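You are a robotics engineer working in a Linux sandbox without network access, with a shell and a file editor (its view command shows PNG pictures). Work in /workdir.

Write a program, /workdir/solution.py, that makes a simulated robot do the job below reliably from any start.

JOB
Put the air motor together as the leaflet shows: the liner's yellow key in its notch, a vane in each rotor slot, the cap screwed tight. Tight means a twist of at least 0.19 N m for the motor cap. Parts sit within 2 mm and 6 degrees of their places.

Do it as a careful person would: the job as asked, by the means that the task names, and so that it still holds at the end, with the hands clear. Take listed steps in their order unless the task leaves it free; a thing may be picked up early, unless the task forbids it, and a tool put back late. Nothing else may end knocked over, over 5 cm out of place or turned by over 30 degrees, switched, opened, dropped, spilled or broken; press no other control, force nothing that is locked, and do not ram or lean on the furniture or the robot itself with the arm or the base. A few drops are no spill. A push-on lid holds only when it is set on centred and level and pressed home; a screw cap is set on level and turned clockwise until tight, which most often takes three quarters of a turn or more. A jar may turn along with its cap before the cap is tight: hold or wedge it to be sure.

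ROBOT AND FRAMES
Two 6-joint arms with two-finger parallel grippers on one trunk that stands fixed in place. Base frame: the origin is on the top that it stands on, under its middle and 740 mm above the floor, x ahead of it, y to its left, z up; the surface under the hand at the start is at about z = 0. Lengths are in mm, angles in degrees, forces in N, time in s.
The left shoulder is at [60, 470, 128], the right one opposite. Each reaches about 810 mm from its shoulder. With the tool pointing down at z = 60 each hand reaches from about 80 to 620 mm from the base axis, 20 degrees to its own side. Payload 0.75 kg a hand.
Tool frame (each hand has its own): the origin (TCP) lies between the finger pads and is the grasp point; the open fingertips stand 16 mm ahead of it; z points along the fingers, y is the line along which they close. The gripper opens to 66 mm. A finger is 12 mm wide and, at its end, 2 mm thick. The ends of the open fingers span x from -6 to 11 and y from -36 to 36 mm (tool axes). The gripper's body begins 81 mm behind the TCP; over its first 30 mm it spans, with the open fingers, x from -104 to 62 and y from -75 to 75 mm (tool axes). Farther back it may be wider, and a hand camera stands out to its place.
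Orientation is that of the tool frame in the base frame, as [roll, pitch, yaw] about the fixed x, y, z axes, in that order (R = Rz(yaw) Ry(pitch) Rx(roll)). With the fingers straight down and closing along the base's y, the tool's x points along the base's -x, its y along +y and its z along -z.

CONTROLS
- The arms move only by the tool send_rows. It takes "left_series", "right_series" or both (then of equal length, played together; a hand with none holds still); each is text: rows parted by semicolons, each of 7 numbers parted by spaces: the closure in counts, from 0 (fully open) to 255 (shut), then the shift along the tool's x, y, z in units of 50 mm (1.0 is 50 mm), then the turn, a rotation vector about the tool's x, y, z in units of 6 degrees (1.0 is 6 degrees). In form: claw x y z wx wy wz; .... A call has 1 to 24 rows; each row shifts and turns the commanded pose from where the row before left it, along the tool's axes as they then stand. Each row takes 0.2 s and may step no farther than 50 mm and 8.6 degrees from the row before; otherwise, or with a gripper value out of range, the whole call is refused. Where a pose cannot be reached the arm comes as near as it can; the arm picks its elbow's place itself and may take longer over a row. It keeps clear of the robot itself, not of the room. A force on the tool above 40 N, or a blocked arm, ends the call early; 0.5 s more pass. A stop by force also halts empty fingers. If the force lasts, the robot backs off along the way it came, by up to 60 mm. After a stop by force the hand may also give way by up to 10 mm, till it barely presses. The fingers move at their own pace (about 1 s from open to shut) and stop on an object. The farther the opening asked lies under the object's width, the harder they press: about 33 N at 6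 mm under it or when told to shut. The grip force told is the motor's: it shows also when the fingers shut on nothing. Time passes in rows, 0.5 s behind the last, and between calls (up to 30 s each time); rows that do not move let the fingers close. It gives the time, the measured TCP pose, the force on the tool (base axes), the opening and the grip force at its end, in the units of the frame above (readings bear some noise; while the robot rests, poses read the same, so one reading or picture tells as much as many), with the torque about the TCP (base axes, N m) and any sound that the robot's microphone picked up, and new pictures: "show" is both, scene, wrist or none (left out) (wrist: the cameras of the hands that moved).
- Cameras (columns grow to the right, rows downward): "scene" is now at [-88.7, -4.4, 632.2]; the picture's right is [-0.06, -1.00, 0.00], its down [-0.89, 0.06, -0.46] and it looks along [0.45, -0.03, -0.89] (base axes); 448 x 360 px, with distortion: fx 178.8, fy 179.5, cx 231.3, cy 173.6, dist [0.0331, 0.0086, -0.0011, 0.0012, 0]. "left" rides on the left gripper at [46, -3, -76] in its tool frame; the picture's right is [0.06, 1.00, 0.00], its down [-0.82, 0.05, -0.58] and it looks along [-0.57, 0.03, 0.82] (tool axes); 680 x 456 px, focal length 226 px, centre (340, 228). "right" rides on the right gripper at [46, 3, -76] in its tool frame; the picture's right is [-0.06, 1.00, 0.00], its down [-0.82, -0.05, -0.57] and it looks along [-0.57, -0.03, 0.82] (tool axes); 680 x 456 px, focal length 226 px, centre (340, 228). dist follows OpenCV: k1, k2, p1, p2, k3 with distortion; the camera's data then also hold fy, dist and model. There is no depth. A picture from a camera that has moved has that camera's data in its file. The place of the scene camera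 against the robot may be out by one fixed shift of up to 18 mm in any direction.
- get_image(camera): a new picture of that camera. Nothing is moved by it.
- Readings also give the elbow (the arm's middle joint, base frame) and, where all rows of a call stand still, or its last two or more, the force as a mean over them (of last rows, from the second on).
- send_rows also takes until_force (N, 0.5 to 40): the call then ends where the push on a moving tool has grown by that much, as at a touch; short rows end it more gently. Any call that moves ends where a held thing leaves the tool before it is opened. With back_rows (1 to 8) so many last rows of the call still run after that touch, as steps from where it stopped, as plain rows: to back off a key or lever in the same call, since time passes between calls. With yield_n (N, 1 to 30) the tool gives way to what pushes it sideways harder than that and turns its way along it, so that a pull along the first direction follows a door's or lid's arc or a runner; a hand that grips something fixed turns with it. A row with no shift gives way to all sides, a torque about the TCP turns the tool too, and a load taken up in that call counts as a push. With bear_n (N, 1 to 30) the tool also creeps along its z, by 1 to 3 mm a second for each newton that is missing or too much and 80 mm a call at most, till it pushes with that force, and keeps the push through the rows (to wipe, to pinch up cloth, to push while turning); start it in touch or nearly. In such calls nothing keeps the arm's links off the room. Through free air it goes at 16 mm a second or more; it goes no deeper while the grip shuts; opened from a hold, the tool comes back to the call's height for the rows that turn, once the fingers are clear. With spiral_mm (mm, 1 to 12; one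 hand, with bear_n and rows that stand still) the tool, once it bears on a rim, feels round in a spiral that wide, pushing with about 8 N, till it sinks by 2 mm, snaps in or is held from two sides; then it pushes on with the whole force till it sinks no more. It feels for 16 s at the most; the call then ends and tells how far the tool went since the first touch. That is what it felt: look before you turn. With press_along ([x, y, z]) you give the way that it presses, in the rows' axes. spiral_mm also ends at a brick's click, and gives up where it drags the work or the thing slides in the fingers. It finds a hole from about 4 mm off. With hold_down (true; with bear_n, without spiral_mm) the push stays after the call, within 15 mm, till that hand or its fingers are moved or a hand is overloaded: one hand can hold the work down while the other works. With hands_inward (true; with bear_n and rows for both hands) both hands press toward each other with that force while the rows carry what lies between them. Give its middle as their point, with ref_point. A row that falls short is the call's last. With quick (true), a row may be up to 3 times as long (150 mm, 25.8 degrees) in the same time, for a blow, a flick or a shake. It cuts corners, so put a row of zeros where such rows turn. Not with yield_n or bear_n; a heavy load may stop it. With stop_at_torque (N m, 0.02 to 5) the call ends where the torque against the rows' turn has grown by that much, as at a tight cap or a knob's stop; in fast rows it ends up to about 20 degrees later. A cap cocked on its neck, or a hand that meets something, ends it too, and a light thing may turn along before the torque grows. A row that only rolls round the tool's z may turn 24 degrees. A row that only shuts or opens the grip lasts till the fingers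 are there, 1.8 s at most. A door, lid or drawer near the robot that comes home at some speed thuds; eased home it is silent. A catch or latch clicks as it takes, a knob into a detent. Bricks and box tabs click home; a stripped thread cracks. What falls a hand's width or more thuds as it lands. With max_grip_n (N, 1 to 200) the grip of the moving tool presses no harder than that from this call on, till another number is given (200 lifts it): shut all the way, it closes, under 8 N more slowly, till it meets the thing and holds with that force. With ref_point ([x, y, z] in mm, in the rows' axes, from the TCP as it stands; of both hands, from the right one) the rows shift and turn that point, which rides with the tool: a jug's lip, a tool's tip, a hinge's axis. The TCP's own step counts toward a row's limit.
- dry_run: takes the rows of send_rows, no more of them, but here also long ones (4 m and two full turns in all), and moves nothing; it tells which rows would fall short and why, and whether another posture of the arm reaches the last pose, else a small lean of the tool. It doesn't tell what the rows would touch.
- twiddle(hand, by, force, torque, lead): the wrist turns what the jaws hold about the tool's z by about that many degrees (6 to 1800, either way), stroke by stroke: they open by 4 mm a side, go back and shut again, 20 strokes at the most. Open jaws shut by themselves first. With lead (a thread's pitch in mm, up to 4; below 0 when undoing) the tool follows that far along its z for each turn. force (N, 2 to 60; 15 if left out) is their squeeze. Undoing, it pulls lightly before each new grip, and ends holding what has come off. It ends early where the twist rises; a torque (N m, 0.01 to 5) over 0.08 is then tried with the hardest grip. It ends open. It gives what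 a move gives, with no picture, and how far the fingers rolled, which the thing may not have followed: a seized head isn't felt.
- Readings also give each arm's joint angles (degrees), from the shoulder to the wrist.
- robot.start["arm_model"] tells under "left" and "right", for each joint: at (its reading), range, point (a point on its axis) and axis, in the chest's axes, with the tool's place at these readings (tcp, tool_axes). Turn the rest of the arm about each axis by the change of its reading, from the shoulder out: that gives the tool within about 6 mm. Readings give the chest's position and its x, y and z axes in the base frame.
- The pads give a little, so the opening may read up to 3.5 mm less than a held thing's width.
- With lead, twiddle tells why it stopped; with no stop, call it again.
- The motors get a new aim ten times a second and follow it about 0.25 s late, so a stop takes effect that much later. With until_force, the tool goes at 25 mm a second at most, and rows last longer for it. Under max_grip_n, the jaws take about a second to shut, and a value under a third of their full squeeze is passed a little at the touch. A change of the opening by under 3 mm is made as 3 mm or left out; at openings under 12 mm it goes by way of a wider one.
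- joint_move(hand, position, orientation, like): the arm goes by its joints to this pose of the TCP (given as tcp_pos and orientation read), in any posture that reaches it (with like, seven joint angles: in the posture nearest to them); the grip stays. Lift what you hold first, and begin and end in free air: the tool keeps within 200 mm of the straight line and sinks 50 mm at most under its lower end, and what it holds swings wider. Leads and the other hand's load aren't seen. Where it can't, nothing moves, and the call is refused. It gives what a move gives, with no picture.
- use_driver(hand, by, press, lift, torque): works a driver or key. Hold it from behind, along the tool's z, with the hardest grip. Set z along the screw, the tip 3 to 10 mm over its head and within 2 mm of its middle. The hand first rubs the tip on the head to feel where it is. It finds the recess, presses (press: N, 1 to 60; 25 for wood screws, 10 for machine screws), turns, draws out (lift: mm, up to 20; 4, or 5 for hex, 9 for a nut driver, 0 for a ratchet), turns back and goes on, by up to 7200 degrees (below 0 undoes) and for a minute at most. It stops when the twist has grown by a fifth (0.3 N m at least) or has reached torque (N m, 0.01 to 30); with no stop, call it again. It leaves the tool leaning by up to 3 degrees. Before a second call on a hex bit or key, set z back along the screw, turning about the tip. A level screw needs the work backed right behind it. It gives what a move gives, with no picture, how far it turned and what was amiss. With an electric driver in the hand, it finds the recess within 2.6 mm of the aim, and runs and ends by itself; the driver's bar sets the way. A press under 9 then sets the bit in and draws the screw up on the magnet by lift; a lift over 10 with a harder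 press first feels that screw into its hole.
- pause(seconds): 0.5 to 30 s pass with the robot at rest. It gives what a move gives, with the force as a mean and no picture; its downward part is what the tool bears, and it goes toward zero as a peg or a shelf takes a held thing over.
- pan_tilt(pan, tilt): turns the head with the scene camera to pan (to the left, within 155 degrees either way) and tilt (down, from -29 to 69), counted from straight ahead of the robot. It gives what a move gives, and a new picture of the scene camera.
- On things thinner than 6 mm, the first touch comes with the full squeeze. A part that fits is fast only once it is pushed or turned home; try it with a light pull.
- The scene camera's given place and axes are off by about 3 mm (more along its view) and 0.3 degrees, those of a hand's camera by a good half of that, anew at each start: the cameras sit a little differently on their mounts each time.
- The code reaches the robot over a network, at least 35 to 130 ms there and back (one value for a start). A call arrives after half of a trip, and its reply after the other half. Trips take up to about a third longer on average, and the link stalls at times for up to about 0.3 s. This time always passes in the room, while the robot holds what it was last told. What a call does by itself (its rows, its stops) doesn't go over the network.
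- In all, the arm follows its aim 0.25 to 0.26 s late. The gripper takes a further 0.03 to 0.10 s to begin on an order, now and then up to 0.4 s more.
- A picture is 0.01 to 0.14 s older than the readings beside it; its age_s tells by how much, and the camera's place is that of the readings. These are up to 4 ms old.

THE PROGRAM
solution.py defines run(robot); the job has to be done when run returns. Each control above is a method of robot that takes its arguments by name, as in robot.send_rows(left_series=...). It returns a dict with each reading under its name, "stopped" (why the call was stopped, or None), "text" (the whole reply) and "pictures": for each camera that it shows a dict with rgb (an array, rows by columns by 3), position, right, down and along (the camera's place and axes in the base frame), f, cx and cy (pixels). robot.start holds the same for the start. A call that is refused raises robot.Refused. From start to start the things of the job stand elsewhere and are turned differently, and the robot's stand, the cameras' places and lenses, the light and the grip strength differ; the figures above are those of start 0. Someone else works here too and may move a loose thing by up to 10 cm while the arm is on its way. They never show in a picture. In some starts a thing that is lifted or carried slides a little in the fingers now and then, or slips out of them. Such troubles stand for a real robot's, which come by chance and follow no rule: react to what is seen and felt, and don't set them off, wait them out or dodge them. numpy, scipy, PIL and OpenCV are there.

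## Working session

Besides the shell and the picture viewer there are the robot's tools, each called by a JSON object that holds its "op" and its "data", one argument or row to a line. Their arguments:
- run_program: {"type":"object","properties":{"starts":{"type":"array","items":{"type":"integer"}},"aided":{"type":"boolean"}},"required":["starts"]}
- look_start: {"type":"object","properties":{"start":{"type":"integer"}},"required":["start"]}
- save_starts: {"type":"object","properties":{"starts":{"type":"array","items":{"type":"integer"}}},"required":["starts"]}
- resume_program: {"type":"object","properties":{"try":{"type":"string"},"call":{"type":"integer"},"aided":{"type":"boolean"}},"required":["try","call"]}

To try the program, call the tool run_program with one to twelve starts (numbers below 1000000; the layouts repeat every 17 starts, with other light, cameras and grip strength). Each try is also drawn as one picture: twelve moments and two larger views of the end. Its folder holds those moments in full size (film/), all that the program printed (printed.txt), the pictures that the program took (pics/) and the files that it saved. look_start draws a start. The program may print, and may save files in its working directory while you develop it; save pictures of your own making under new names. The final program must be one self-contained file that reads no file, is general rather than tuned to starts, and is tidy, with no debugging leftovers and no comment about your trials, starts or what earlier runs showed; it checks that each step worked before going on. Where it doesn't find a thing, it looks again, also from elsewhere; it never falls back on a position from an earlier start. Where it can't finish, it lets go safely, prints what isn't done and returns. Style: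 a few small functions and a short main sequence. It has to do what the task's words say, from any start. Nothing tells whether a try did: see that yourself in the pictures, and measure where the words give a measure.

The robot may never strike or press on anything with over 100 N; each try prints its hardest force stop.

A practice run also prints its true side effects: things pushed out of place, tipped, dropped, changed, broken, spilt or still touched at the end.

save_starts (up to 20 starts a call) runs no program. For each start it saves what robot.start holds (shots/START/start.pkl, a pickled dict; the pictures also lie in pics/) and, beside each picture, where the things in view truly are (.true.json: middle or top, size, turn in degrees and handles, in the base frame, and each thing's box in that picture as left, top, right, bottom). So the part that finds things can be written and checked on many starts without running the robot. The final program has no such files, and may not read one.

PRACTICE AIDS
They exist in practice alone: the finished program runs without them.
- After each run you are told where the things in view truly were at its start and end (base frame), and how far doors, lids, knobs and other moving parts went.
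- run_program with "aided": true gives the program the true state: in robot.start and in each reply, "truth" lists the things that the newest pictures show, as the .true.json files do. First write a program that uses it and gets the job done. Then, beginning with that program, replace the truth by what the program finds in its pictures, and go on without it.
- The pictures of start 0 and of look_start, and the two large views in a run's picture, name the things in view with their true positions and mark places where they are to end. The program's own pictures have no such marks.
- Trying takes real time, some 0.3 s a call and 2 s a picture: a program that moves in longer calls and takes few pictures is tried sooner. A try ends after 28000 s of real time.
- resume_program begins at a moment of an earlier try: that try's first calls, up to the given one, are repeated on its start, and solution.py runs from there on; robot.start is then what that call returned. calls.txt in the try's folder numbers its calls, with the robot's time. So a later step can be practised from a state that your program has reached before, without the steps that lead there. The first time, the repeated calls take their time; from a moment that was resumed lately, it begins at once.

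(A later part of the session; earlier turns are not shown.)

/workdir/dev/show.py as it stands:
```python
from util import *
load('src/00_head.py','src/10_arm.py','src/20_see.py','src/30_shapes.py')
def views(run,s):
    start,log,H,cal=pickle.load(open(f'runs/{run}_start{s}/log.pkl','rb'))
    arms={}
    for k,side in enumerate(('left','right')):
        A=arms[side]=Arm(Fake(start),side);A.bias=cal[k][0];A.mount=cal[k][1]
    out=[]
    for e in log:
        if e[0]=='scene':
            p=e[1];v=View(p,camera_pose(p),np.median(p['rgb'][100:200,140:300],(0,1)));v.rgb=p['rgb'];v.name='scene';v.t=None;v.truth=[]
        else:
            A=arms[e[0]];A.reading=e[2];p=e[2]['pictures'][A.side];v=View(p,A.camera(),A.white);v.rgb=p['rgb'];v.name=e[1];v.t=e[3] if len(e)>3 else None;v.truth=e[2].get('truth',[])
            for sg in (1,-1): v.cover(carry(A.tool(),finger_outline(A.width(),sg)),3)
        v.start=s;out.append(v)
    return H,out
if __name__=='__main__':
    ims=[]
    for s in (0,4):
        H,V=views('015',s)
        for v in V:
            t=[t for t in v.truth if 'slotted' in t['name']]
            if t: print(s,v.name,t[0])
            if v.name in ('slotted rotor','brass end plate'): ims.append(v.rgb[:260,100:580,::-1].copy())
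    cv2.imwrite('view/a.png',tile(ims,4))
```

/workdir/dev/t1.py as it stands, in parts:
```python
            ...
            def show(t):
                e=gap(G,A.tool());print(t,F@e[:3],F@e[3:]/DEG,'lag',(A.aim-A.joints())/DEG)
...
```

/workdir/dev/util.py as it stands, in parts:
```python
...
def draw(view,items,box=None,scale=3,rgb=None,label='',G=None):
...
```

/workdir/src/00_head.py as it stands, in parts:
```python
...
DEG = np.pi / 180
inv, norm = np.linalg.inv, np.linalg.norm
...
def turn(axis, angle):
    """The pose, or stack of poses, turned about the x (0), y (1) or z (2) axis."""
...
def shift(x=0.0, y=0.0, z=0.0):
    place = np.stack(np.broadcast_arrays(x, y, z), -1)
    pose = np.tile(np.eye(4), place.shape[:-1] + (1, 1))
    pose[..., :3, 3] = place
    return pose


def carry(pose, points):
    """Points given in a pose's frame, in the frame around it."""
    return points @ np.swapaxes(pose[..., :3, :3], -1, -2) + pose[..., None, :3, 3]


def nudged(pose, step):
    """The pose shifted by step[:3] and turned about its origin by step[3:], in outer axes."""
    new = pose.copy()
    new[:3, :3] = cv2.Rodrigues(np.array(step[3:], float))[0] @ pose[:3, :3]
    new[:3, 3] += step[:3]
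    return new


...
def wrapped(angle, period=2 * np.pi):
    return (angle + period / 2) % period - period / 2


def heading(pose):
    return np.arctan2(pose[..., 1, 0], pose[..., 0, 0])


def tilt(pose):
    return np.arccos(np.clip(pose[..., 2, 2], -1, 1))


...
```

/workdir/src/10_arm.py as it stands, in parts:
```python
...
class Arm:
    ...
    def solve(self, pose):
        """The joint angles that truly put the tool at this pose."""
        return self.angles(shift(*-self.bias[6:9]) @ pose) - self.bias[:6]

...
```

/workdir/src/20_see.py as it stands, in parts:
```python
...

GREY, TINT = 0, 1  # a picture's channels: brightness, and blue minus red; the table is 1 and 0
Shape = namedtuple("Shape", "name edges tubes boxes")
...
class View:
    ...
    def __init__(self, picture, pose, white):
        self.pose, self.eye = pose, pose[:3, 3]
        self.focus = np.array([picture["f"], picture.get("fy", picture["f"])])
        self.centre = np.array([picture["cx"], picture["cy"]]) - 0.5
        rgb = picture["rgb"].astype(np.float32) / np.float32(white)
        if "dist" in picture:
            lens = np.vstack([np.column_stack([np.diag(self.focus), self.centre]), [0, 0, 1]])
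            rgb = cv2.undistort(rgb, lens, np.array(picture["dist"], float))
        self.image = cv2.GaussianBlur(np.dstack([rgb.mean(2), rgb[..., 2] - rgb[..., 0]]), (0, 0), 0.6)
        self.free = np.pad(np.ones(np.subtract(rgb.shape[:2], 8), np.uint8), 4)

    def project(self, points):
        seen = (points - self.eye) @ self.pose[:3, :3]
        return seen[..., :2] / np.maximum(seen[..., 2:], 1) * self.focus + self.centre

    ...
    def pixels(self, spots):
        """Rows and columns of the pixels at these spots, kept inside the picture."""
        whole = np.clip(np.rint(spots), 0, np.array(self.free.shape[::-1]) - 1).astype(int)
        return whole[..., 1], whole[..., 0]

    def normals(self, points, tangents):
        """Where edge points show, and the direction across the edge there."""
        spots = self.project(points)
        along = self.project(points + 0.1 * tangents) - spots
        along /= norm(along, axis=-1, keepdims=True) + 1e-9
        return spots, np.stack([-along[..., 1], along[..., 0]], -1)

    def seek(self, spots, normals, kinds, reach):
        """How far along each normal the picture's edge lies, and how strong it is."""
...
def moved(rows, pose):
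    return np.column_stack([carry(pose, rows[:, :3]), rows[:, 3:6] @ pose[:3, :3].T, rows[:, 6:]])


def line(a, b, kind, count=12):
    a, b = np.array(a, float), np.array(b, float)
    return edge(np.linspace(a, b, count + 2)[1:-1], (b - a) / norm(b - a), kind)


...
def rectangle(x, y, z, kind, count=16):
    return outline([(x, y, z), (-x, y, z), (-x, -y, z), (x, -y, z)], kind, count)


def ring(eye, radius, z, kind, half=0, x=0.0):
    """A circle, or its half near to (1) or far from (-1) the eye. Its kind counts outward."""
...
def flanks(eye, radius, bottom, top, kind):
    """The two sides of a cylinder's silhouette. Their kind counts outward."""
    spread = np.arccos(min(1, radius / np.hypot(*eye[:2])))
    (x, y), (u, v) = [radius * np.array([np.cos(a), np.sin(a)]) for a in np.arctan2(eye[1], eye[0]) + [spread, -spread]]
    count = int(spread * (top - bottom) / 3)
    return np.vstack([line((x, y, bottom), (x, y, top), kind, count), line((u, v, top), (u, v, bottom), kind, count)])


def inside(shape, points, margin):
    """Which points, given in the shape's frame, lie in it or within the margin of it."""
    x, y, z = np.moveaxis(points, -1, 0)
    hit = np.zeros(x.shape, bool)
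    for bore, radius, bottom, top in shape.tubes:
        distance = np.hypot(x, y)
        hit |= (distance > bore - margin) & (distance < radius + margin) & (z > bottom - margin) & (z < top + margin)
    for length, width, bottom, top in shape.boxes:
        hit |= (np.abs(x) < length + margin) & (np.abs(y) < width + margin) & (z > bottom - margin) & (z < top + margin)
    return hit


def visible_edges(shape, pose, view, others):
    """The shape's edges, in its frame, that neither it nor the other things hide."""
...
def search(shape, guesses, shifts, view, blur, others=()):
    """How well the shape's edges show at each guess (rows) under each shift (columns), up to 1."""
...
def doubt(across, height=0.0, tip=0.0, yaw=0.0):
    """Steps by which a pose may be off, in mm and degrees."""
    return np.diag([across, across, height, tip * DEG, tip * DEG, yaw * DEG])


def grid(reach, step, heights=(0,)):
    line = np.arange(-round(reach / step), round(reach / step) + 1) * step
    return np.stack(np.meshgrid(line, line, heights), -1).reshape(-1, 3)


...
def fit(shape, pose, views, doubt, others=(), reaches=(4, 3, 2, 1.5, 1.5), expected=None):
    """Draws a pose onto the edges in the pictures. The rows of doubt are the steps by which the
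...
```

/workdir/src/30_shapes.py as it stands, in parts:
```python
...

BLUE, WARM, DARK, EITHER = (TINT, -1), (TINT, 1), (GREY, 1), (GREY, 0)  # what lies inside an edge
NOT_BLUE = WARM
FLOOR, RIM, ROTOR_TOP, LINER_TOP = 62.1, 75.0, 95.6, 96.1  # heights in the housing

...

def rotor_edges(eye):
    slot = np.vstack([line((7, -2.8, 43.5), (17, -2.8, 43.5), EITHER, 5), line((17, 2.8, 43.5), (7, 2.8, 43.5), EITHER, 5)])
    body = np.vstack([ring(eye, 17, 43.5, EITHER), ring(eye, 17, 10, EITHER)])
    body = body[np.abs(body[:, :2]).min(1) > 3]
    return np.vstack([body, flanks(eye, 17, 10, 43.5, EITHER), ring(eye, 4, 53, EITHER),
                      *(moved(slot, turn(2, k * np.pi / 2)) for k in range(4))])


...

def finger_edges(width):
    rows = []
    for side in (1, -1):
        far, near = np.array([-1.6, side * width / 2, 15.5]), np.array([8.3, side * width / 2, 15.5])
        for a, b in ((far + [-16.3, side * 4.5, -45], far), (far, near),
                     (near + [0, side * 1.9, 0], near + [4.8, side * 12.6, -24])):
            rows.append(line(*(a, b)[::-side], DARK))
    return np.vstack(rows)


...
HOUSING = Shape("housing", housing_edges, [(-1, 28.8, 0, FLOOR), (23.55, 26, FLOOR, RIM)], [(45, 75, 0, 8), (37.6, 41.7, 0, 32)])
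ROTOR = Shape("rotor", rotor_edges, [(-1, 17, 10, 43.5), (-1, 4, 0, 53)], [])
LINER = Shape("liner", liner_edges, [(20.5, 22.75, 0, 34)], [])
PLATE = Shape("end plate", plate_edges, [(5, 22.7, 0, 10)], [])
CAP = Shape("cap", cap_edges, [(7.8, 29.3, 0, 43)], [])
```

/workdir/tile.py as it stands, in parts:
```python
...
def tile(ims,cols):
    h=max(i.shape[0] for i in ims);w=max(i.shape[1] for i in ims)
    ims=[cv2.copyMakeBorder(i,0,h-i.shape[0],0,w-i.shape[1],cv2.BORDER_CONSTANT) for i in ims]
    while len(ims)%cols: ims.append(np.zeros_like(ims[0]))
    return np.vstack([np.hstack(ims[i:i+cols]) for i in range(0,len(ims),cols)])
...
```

View /workdir/view/b.png

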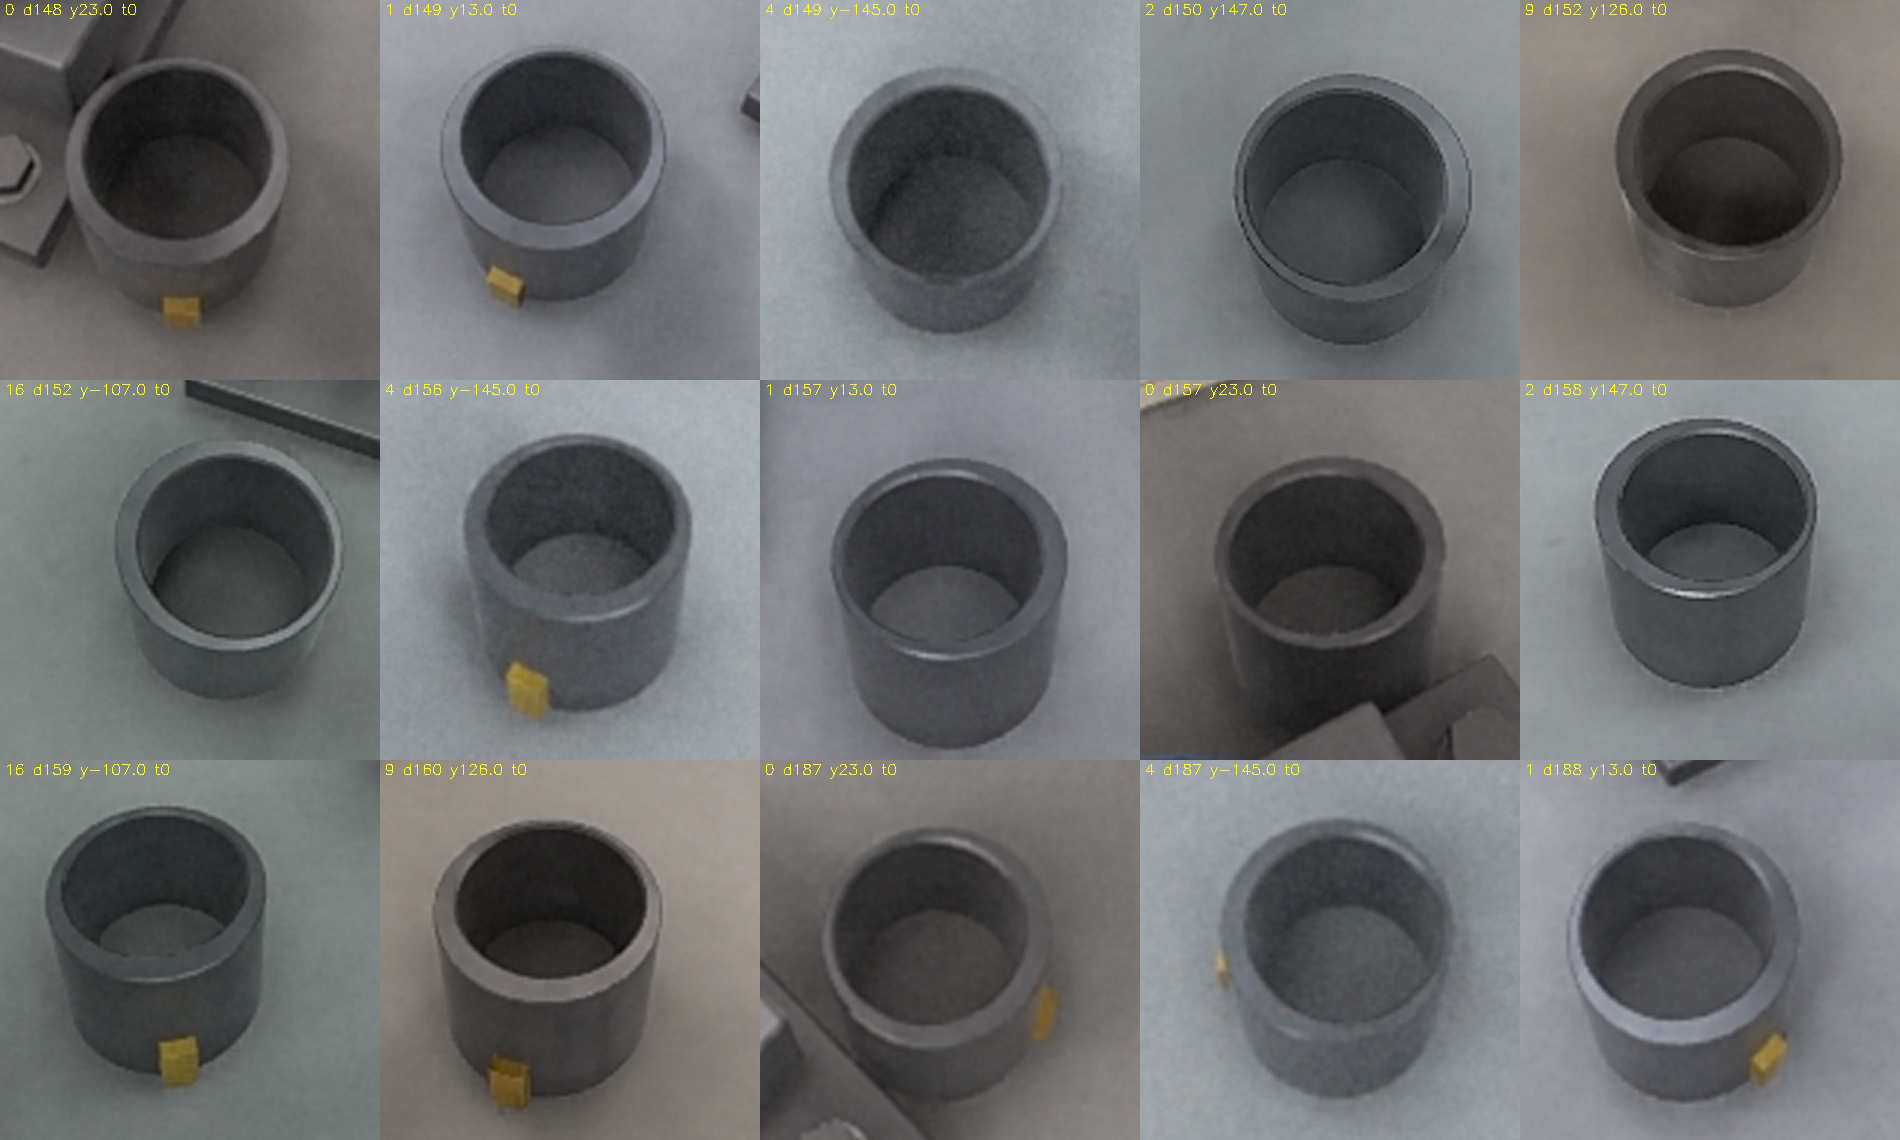

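View /workdir/view/a.png

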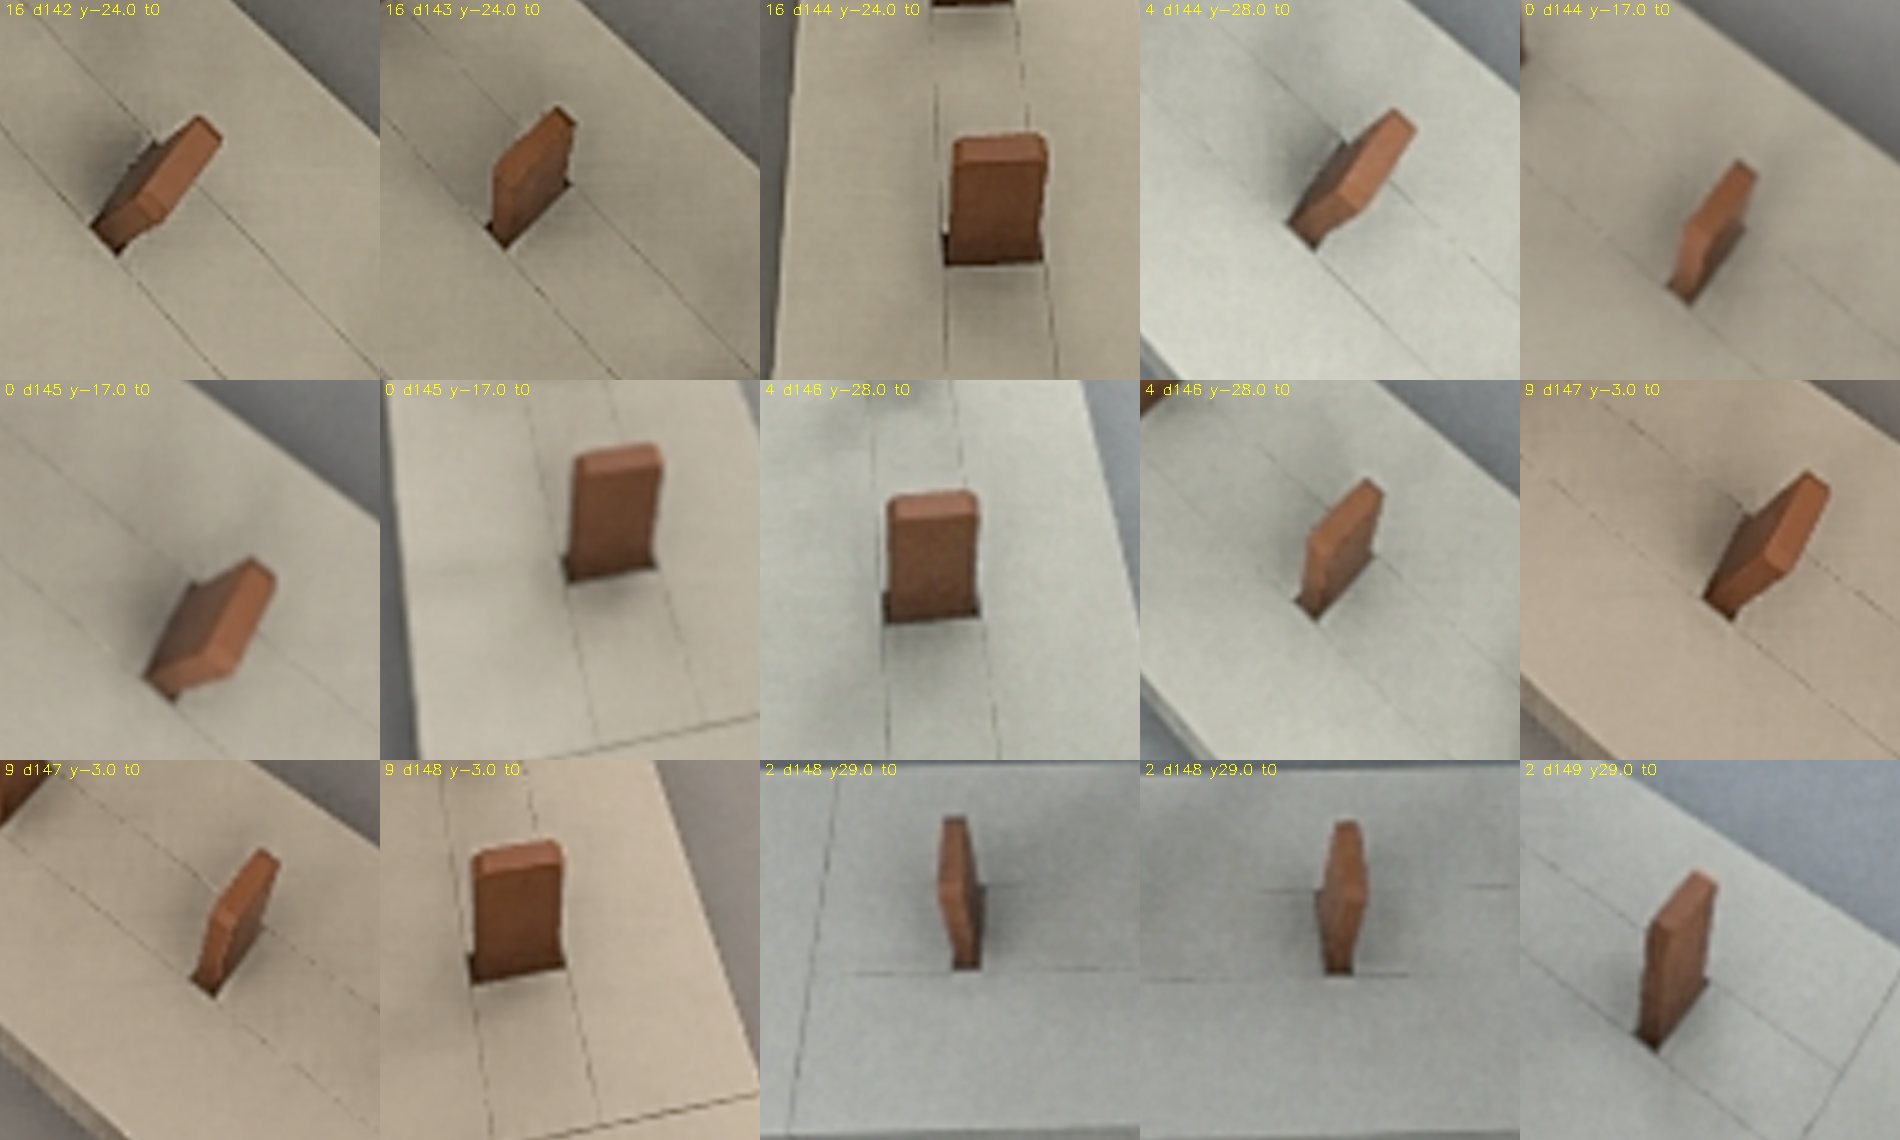

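```bash
cd /workdir; python3 - <<'EOF'
s=open('src/20_see.py').read()
s=s.replace("GREY, TINT = 0, 1  # a picture's channels: brightness, and blue minus red; the table is 1 and 0","GREY, TINT, RED = 0, 1, 2  # a picture's channels: brightness (the table's is 1), blue - red, red - green")
s=s.replace("        self.image = cv2.GaussianBlur(np.dstack([rgb.mean(2), rgb[..., 2] - rgb[..., 0]]), (0, 0), 0.6)",
"        red, green, blue = np.moveaxis(rgb, -1, 0)\n        self.image = cv2.GaussianBlur(np.dstack([rgb.mean(2), blue - red, red - green]), (0, 0), 0.6)")
s=s.replace('''def inside(shape''','''def cuboid(eye, xs, ys, zs, kind, pace=1.5):
    """The silhouette of a box. Its kind counts outward."""
    corners = np.stack(np.meshgrid(xs, ys, zs), -1).reshape(-1, 3)
    rays = corners - eye
    outermost = (np.cross(rays[:, None], rays) @ rays.T).max(2) + np.eye(8) < 1e-4
    return np.vstack([line(a, b, kind, int(norm(b - a) / pace)) for a, b in corners[np.argwhere(outermost)]])


def inside(shape''')
open('src/20_see.py','w').write(s)
s=open('src/30_shapes.py').read()
a=s.index('def rotor_edges');b=s.index('def finger_edges')
s=s[:a]+'''def slot_edges(eye):
    """The dark slot along x: its lips down the rotor's side, and its bevelled mouth at the end in view."""
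    up = np.sign(eye[2] - 26.5)
    rows = []
    for side in (1, -1):
        if eye[0] > 17 + 0.15 * abs(eye[1]):
            rows.append(line(*[(16.9, side * 2, 41.5), (16.9, side * 2, 11.5)][::-side], DARK, 14))
        height = up * (eye[2] - 26.5) - 16.5
        shows = 0.9 * height > 1.5 * (side * eye[1] - 2.9)
        for half, z, kind in [(2, 15, DARK), (2.9, 16.5, EITHER)] if shows else [(2.9, 16.5, DARK)]:
            ends = [(x, side * half, 26.5 + up * z) for x in (7, 17)]
            rows.append(line(*ends[::-int(side * up)], kind, 6))
    return np.vstack(rows)


def rotor_edges(eye):
    rims = np.vstack([ring(eye, 17, 43, EITHER), ring(eye, 17, 10, EITHER)])
    slots = [moved(slot_edges(eye @ quarter[:3, :3]), quarter) for quarter in QUARTERS]
    return np.vstack([rims[np.abs(rims[:, :2]).min(1) > 3], flanks(eye, 17, 10, 43, EITHER), *slots,
                      flanks(eye, 4, 43, 52, EITHER), flanks(eye, 4, 1, 10, EITHER),
                      ring(eye, 3.6, 52.7, EITHER), ring(eye, 3.6, 0.3, EITHER)])


def liner_edges(eye):
    body = np.vstack([ring(eye, 22.75, 34, DARK, -1), ring(eye, 22.75, 0, DARK, 1), flanks(eye, 22.75, 0, 34, DARK),
                      ring(eye, 19, 33.5, DARK, -1, x=1.5), ring(eye, 19.3, 34, EITHER, 1, x=1.5)])
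    at_key = (body[:, 0] < -20) & (np.abs(body[:, 1]) < 5) & (body[:, 2] < 11)
    return np.vstack([body[~at_key], cuboid(eye, (-26.2, -22.6), (-3.75, 3.75), (0, 10), WARM, 0.7)])


def plate_edges(eye):
    return np.vstack([ring(eye, 22.7, 10, WARM, -1), ring(eye, 22.7, 0, WARM, 1), flanks(eye, 22.7, 0, 10, WARM),
                      ring(eye, 11, 10, BLUE)])


def cap_edges(eye):
    return np.vstack([ring(eye, 29.3, 43, BLUE, -1), ring(eye, 29.3, 0, BLUE, 1), flanks(eye, 29.3, 0, 43, BLUE),
                      ring(eye, 7.8, 43, EITHER)])


def vane_edges(eye):
    return cuboid(eye, (-5, 5), (-1.5, 1.5), (0, 33), BROWN, 0.7)


def block_edges(eye):
    return rectangle(25, 105, 15, (GREY, -1), 30)


'''+s[b:]
s=s.replace('''BLUE, WARM, DARK, EITHER = (TINT, -1), (TINT, 1), (GREY, 1), (GREY, 0)  # what lies inside an edge
NOT_BLUE = WARM
''','''BLUE, WARM, BROWN, DARK, EITHER = (TINT, -1), (TINT, 1), (RED, -1), (GREY, 1), (GREY, 0)  # inside an edge
NOT_BLUE = WARM
QUARTERS = turn(2, np.arange(4) * 90 * DEG)
''')
s=s.replace('[(-1, 17, 10, 43.5), (-1, 4, 0, 53)]','[(-1, 17, 10, 43), (-1, 4, 0, 53)]')
s=s.rstrip()+'''
VANE = Shape("vane", vane_edges, [], [(5, 1.5, 0, 33)])
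BLOCK = Shape("vane block", block_edges, [], [(25, 105, 0, 15)])


'''
open('src/30_shapes.py','w').write(s)
EOF
cat > dev/pmodel.py <<'EOF'
from show import *
import show,sys,inspect
G=show.__dict__;tags={}
_edge=edge
def tagged(points,tangents,kind):
    f=sys._getframe(1);key=None
    while f.f_code.co_name in ('line','ring','flanks','cuboid','outline','rectangle','<listcomp>'):
        L=f.f_locals;n=f.f_code.co_name
        if n=='ring': key=(n,L['radius'],L['z'],L['half'])
        if n=='flanks': key=(n,L['radius'],L['bottom'])
        if n=='line' and key is None:
            a,b=L['a'],L['b'];m=(a+b)/2;key=(n,'xyz'[np.abs(b-a).argmax()],round(m[0],1),round(abs(m[1]),1),round(m[2],1))
        f=f.f_back
    t=tags.setdefault(key,len(tags)+1)
    rows=_edge(points,tangents,kind);rows[:,6]+=t/1000;return rows
G['edge']=tagged
name=sys.argv[1];shape={'slotted rotor':ROTOR,'cylinder liner':LINER,'brass end plate':PLATE,'motor cap':CAP,'rotor vane':VANE,'vane block':BLOCK}[name]
def guesses(t):
    c=np.array(t['centre'],float);y=t['yaw']*DEG
    if shape is ROTOR:
        if t['tilt']==0: return [shift(*c[:2])@turn(2,y+a*DEG) for a in range(0,90,10)]
        return [shift(*c)@turn(2,a*DEG)@turn(1,t['tilt']*DEG)@turn(2,b*DEG)@shift(z=-26.5) for a in range(0,360 if t['tilt']<80 else 180,10) for b in range(0,90,15)]
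    if shape is LINER: return [shift(*c[:2])@turn(2,y+90*DEG)]
    if shape is VANE: return [shift(*c[:2],4)@turn(2,y)]
    if shape is BLOCK: return [shift(*c[:2])@turn(2,y+90*DEG)]
    return [shift(*c[:2])]
inst=[]
for run,s in [a.split(':') for a in sys.argv[2:]]:
    H,V=views(run,s);groups={}
    for v in V:
        for t in v.truth:
            if t['name']==name:
                c=np.array(t['centre'],float);p=v.project(c[None])[0]
                if norm(c-v.eye)<230 and 100<p[0]<580 and v.free[v.pixels(p)]: groups.setdefault(tuple(c),(t,[]))[1].append(v)
    for c,(t,vs) in groups.items():
        if len(vs)<2: continue
        vs=sorted(vs,key=lambda v:norm(c-v.eye))[:6];others=[(HOUSING,H)]
        if shape is VANE: others.append((BLOCK,shift(*c[:2])@turn(2,t['yaw']*DEG)))
        gs=guesses(t);sh=grid(20,1.5);S=sum(search(shape,gs,sh,v,1.5,others) for v in vs)/len(vs);i,j=np.unravel_index(S.argmax(),S.shape)
        P=shift(*sh[j])@gs[i];f=fit(shape,P,vs,doubt(2,1,5 if t['tilt'] else .3,8),others)
        print(run,s,len(vs),'score',S.max().round(2),'share',round(f.share,2),'off',carry(f.pose,np.array([[0,0,{'slotted rotor':26.5}.get(name,0)]]))[0]-[c[0],c[1],c[2] if shape is ROTOR else 0],'tilt',(tilt(f.pose)/DEG).round(1),'yaw',(wrapped(heading(f.pose)-t['yaw']*DEG,np.pi/2)/DEG).round(1))
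        inst.append([f.pose,vs,others,t])
nt=200;x=np.zeros(2*nt+6*len(inst));sig=np.r_[np.ones(2*nt)*.7,np.concatenate([[2,2,.15,*([.1 if i[3]['tilt'] else .004]*2),.1] for i in inst])]
def dirs(rows):
    t=rows[:,3:6];p=rows[:,:3];vert=np.abs(t[:,2])>.9
    a=np.cross(t,[0,0,1.]);a*=np.sign((a*p).sum(1)+1e-9)[:,None];b=np.tile([0,0,1.],(len(t),1))
    r=p*[1,1,0];r/=norm(r,axis=1,keepdims=True)+1e-9
    isl=np.array([K[int(round(k%1*1000))][0]=='line' for k in rows[:,6]])
    if shape is ROTOR:
        ax=np.abs(p[:,0])>np.abs(p[:,1]);e1=np.where(ax[:,None],[1,0,0],[0,1,0])*np.sign(p);e2=np.where(ax[:,None],[0,1,0],[1,0,0])*np.sign(p)
    else: e1=np.sign(p)*[1,0,0];e2=np.sign(p)*[0,1,0]
    a[vert]=np.where(isl[:,None],e1,r)[vert];b[vert]=np.where(isl[:,None],e2,0*r)[vert]
    return a,b
for reach in (3,2,2,1.5,1.5):
    Hh=np.diag(sig**-2.);g=-x/sig**2;res=[]
    for n,(P0,vs,others,t) in enumerate(inst):
        o=2*nt+6*n;P=nudged(P0,x[o:o+6])
        for v in vs:
            rows=visible_edges(shape,P,v,others);K={t:k for k,t in tags.items()};rows=rows[v.free[v.pixels(v.project(carry(P,rows[:,:3])))]>0]
            tg=np.rint(rows[:,6]%1*1000).astype(int);a,b=dirs(rows);p=rows[:,:3]+a*x[2*tg,None]+b*x[2*tg+1,None]
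            sp,nr=v.normals(carry(P,p),rows[:,3:6]@P[:3,:3].T);off,st=v.seek(sp,nr,rows[:,6:],reach)
            J=np.zeros((len(rows),len(x)));D=lambda Q,p:((v.project(carry(Q,p))-sp)*nr).sum(1)/1e-4;e=np.arange(len(rows))
            J[e,2*tg]=D(P,p+a*1e-4);J[e,2*tg+1]=D(P,p+b*1e-4)
            for k in range(6): J[:,o+k]=D(nudged(P,np.eye(6)[k]*1e-4),p)
            w=st**2/(st**2+.04**2)/(1+(3*off/reach)**2);Hh+=J.T@(J*w[:,None]);g+=J.T@(w*off);res.append(np.c_[tg,off,st])
    x+=np.linalg.solve(Hh,g)
res=np.vstack(res);sd=np.sqrt(np.diag(inv(Hh)))
for k,t in sorted(tags.items(),key=str):
    r=res[res[:,0]==t];r2=r[r[:,2]>.025]
    if len(r2)>10: print(tuple(float(v) if not isinstance(v,str) else v for v in k),len(r),len(r2),'d',x[2*t:2*t+2],'sd',sd[2*t:2*t+2],'iqr',np.percentile(r2[:,1],[25,75]),'st',np.median(r2[:,2]).round(2))
ims=[draw(v,[(shape,P,o)],(100,100) if shape is not BLOCK else (400,300),4 if shape is not BLOCK else 1) for P,vs,o,t in inst for v in vs[:2]]
cv2.imwrite('view/a.png',tile(ims[:20],5))
EOF
A="015:0 015:1 015:2 015:4 015:9 015:16"; time python3 dev/pmodel.py 'slotted rotor' $A 016:0 016:33 017:50
```

```text
015 1 4 score 0.65 share 0.72 off [-5.93 -0.17  0.3 ] tilt 0.1 yaw 0.1
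015 2 3 score 0.6 share 0.83 off [ 5.93  0.33 -0.64] tilt 0.0 yaw -0.1
015 4 4 score 0.52 share 0.71 off [ 0.43 -1.06  0.97] tilt 35.5 yaw 6.1
015 16 3 score 0.42 share 0.77 off [ 2.63  5.48 -0.94] tilt 90.8 yaw 1.5
016 0 6 score 0.6 share 0.64 off [-3.1  -2.99 -1.2 ] tilt 0.2 yaw 0.8
016 33 6 score 0.39 share 0.63 off [ 2.43  6.39 -0.95] tilt 88.9 yaw 0.4
017 50 6 score 0.41 share 0.6 off [ 2.81  6.18 -0.98] tilt 88.7 yaw 0.1
('flanks', 17.0, 10.0) 938 836 d [-0.09  0.  ] sd [0.03 0.7 ] iqr [-0.4   0.33] st 0.11
('flanks', 4.0, 1.0) 102 88 d [-0.08  0.  ] sd [0.08 0.7 ] iqr [-0.21  0.39] st 0.07
('flanks', 4.0, 43.0) 168 145 d [-0.06  0.  ] sd [0.06 0.7 ] iqr [-0.25  0.36] st 0.15
('line', 'x', 12.0, 2.0, 41.5) 274 271 d [0.18 0.26] sd [0.05 0.16] iqr [-0.44  0.94] st 0.47
('line', 'x', 12.0, 2.9, 10.0) 482 394 d [-0.16 -0.46] sd [0.07 0.1 ] iqr [-0.23  0.36] st 0.11
('line', 'x', 12.0, 2.9, 43.0) 873 826 d [-0.26  0.12] sd [0.03 0.09] iqr [-0.37  0.26] st 0.35
('line', 'z', 16.9, 2.0, 26.5) 1515 1485 d [ 0.07 -0.32] sd [0.02 0.02] iqr [-0.22  0.2 ] st 0.23
('ring', 17.0, 10.0, 0.0) 820 651 d [ 0.04 -0.39] sd [0.04 0.1 ] iqr [-0.24  0.28] st 0.08
('ring', 17.0, 43.0, 0.0) 999 848 d [0.08 0.02] sd [0.03 0.09] iqr [-0.33  0.25] st 0.14
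('ring', 3.6, 0.3, 0.0) 293 241 d [0.4  0.48] sd [0.1  0.11] iqr [-0.41  0.5 ] st 0.08
('ring', 3.6, 52.7, 0.0) 502 436 d [-0.76  0.32] sd [0.04 0.1 ] iqr [-0.59  0.12] st 0.11
real	1m4.253s
user	1m3.895s
sys	0m0.389s
```

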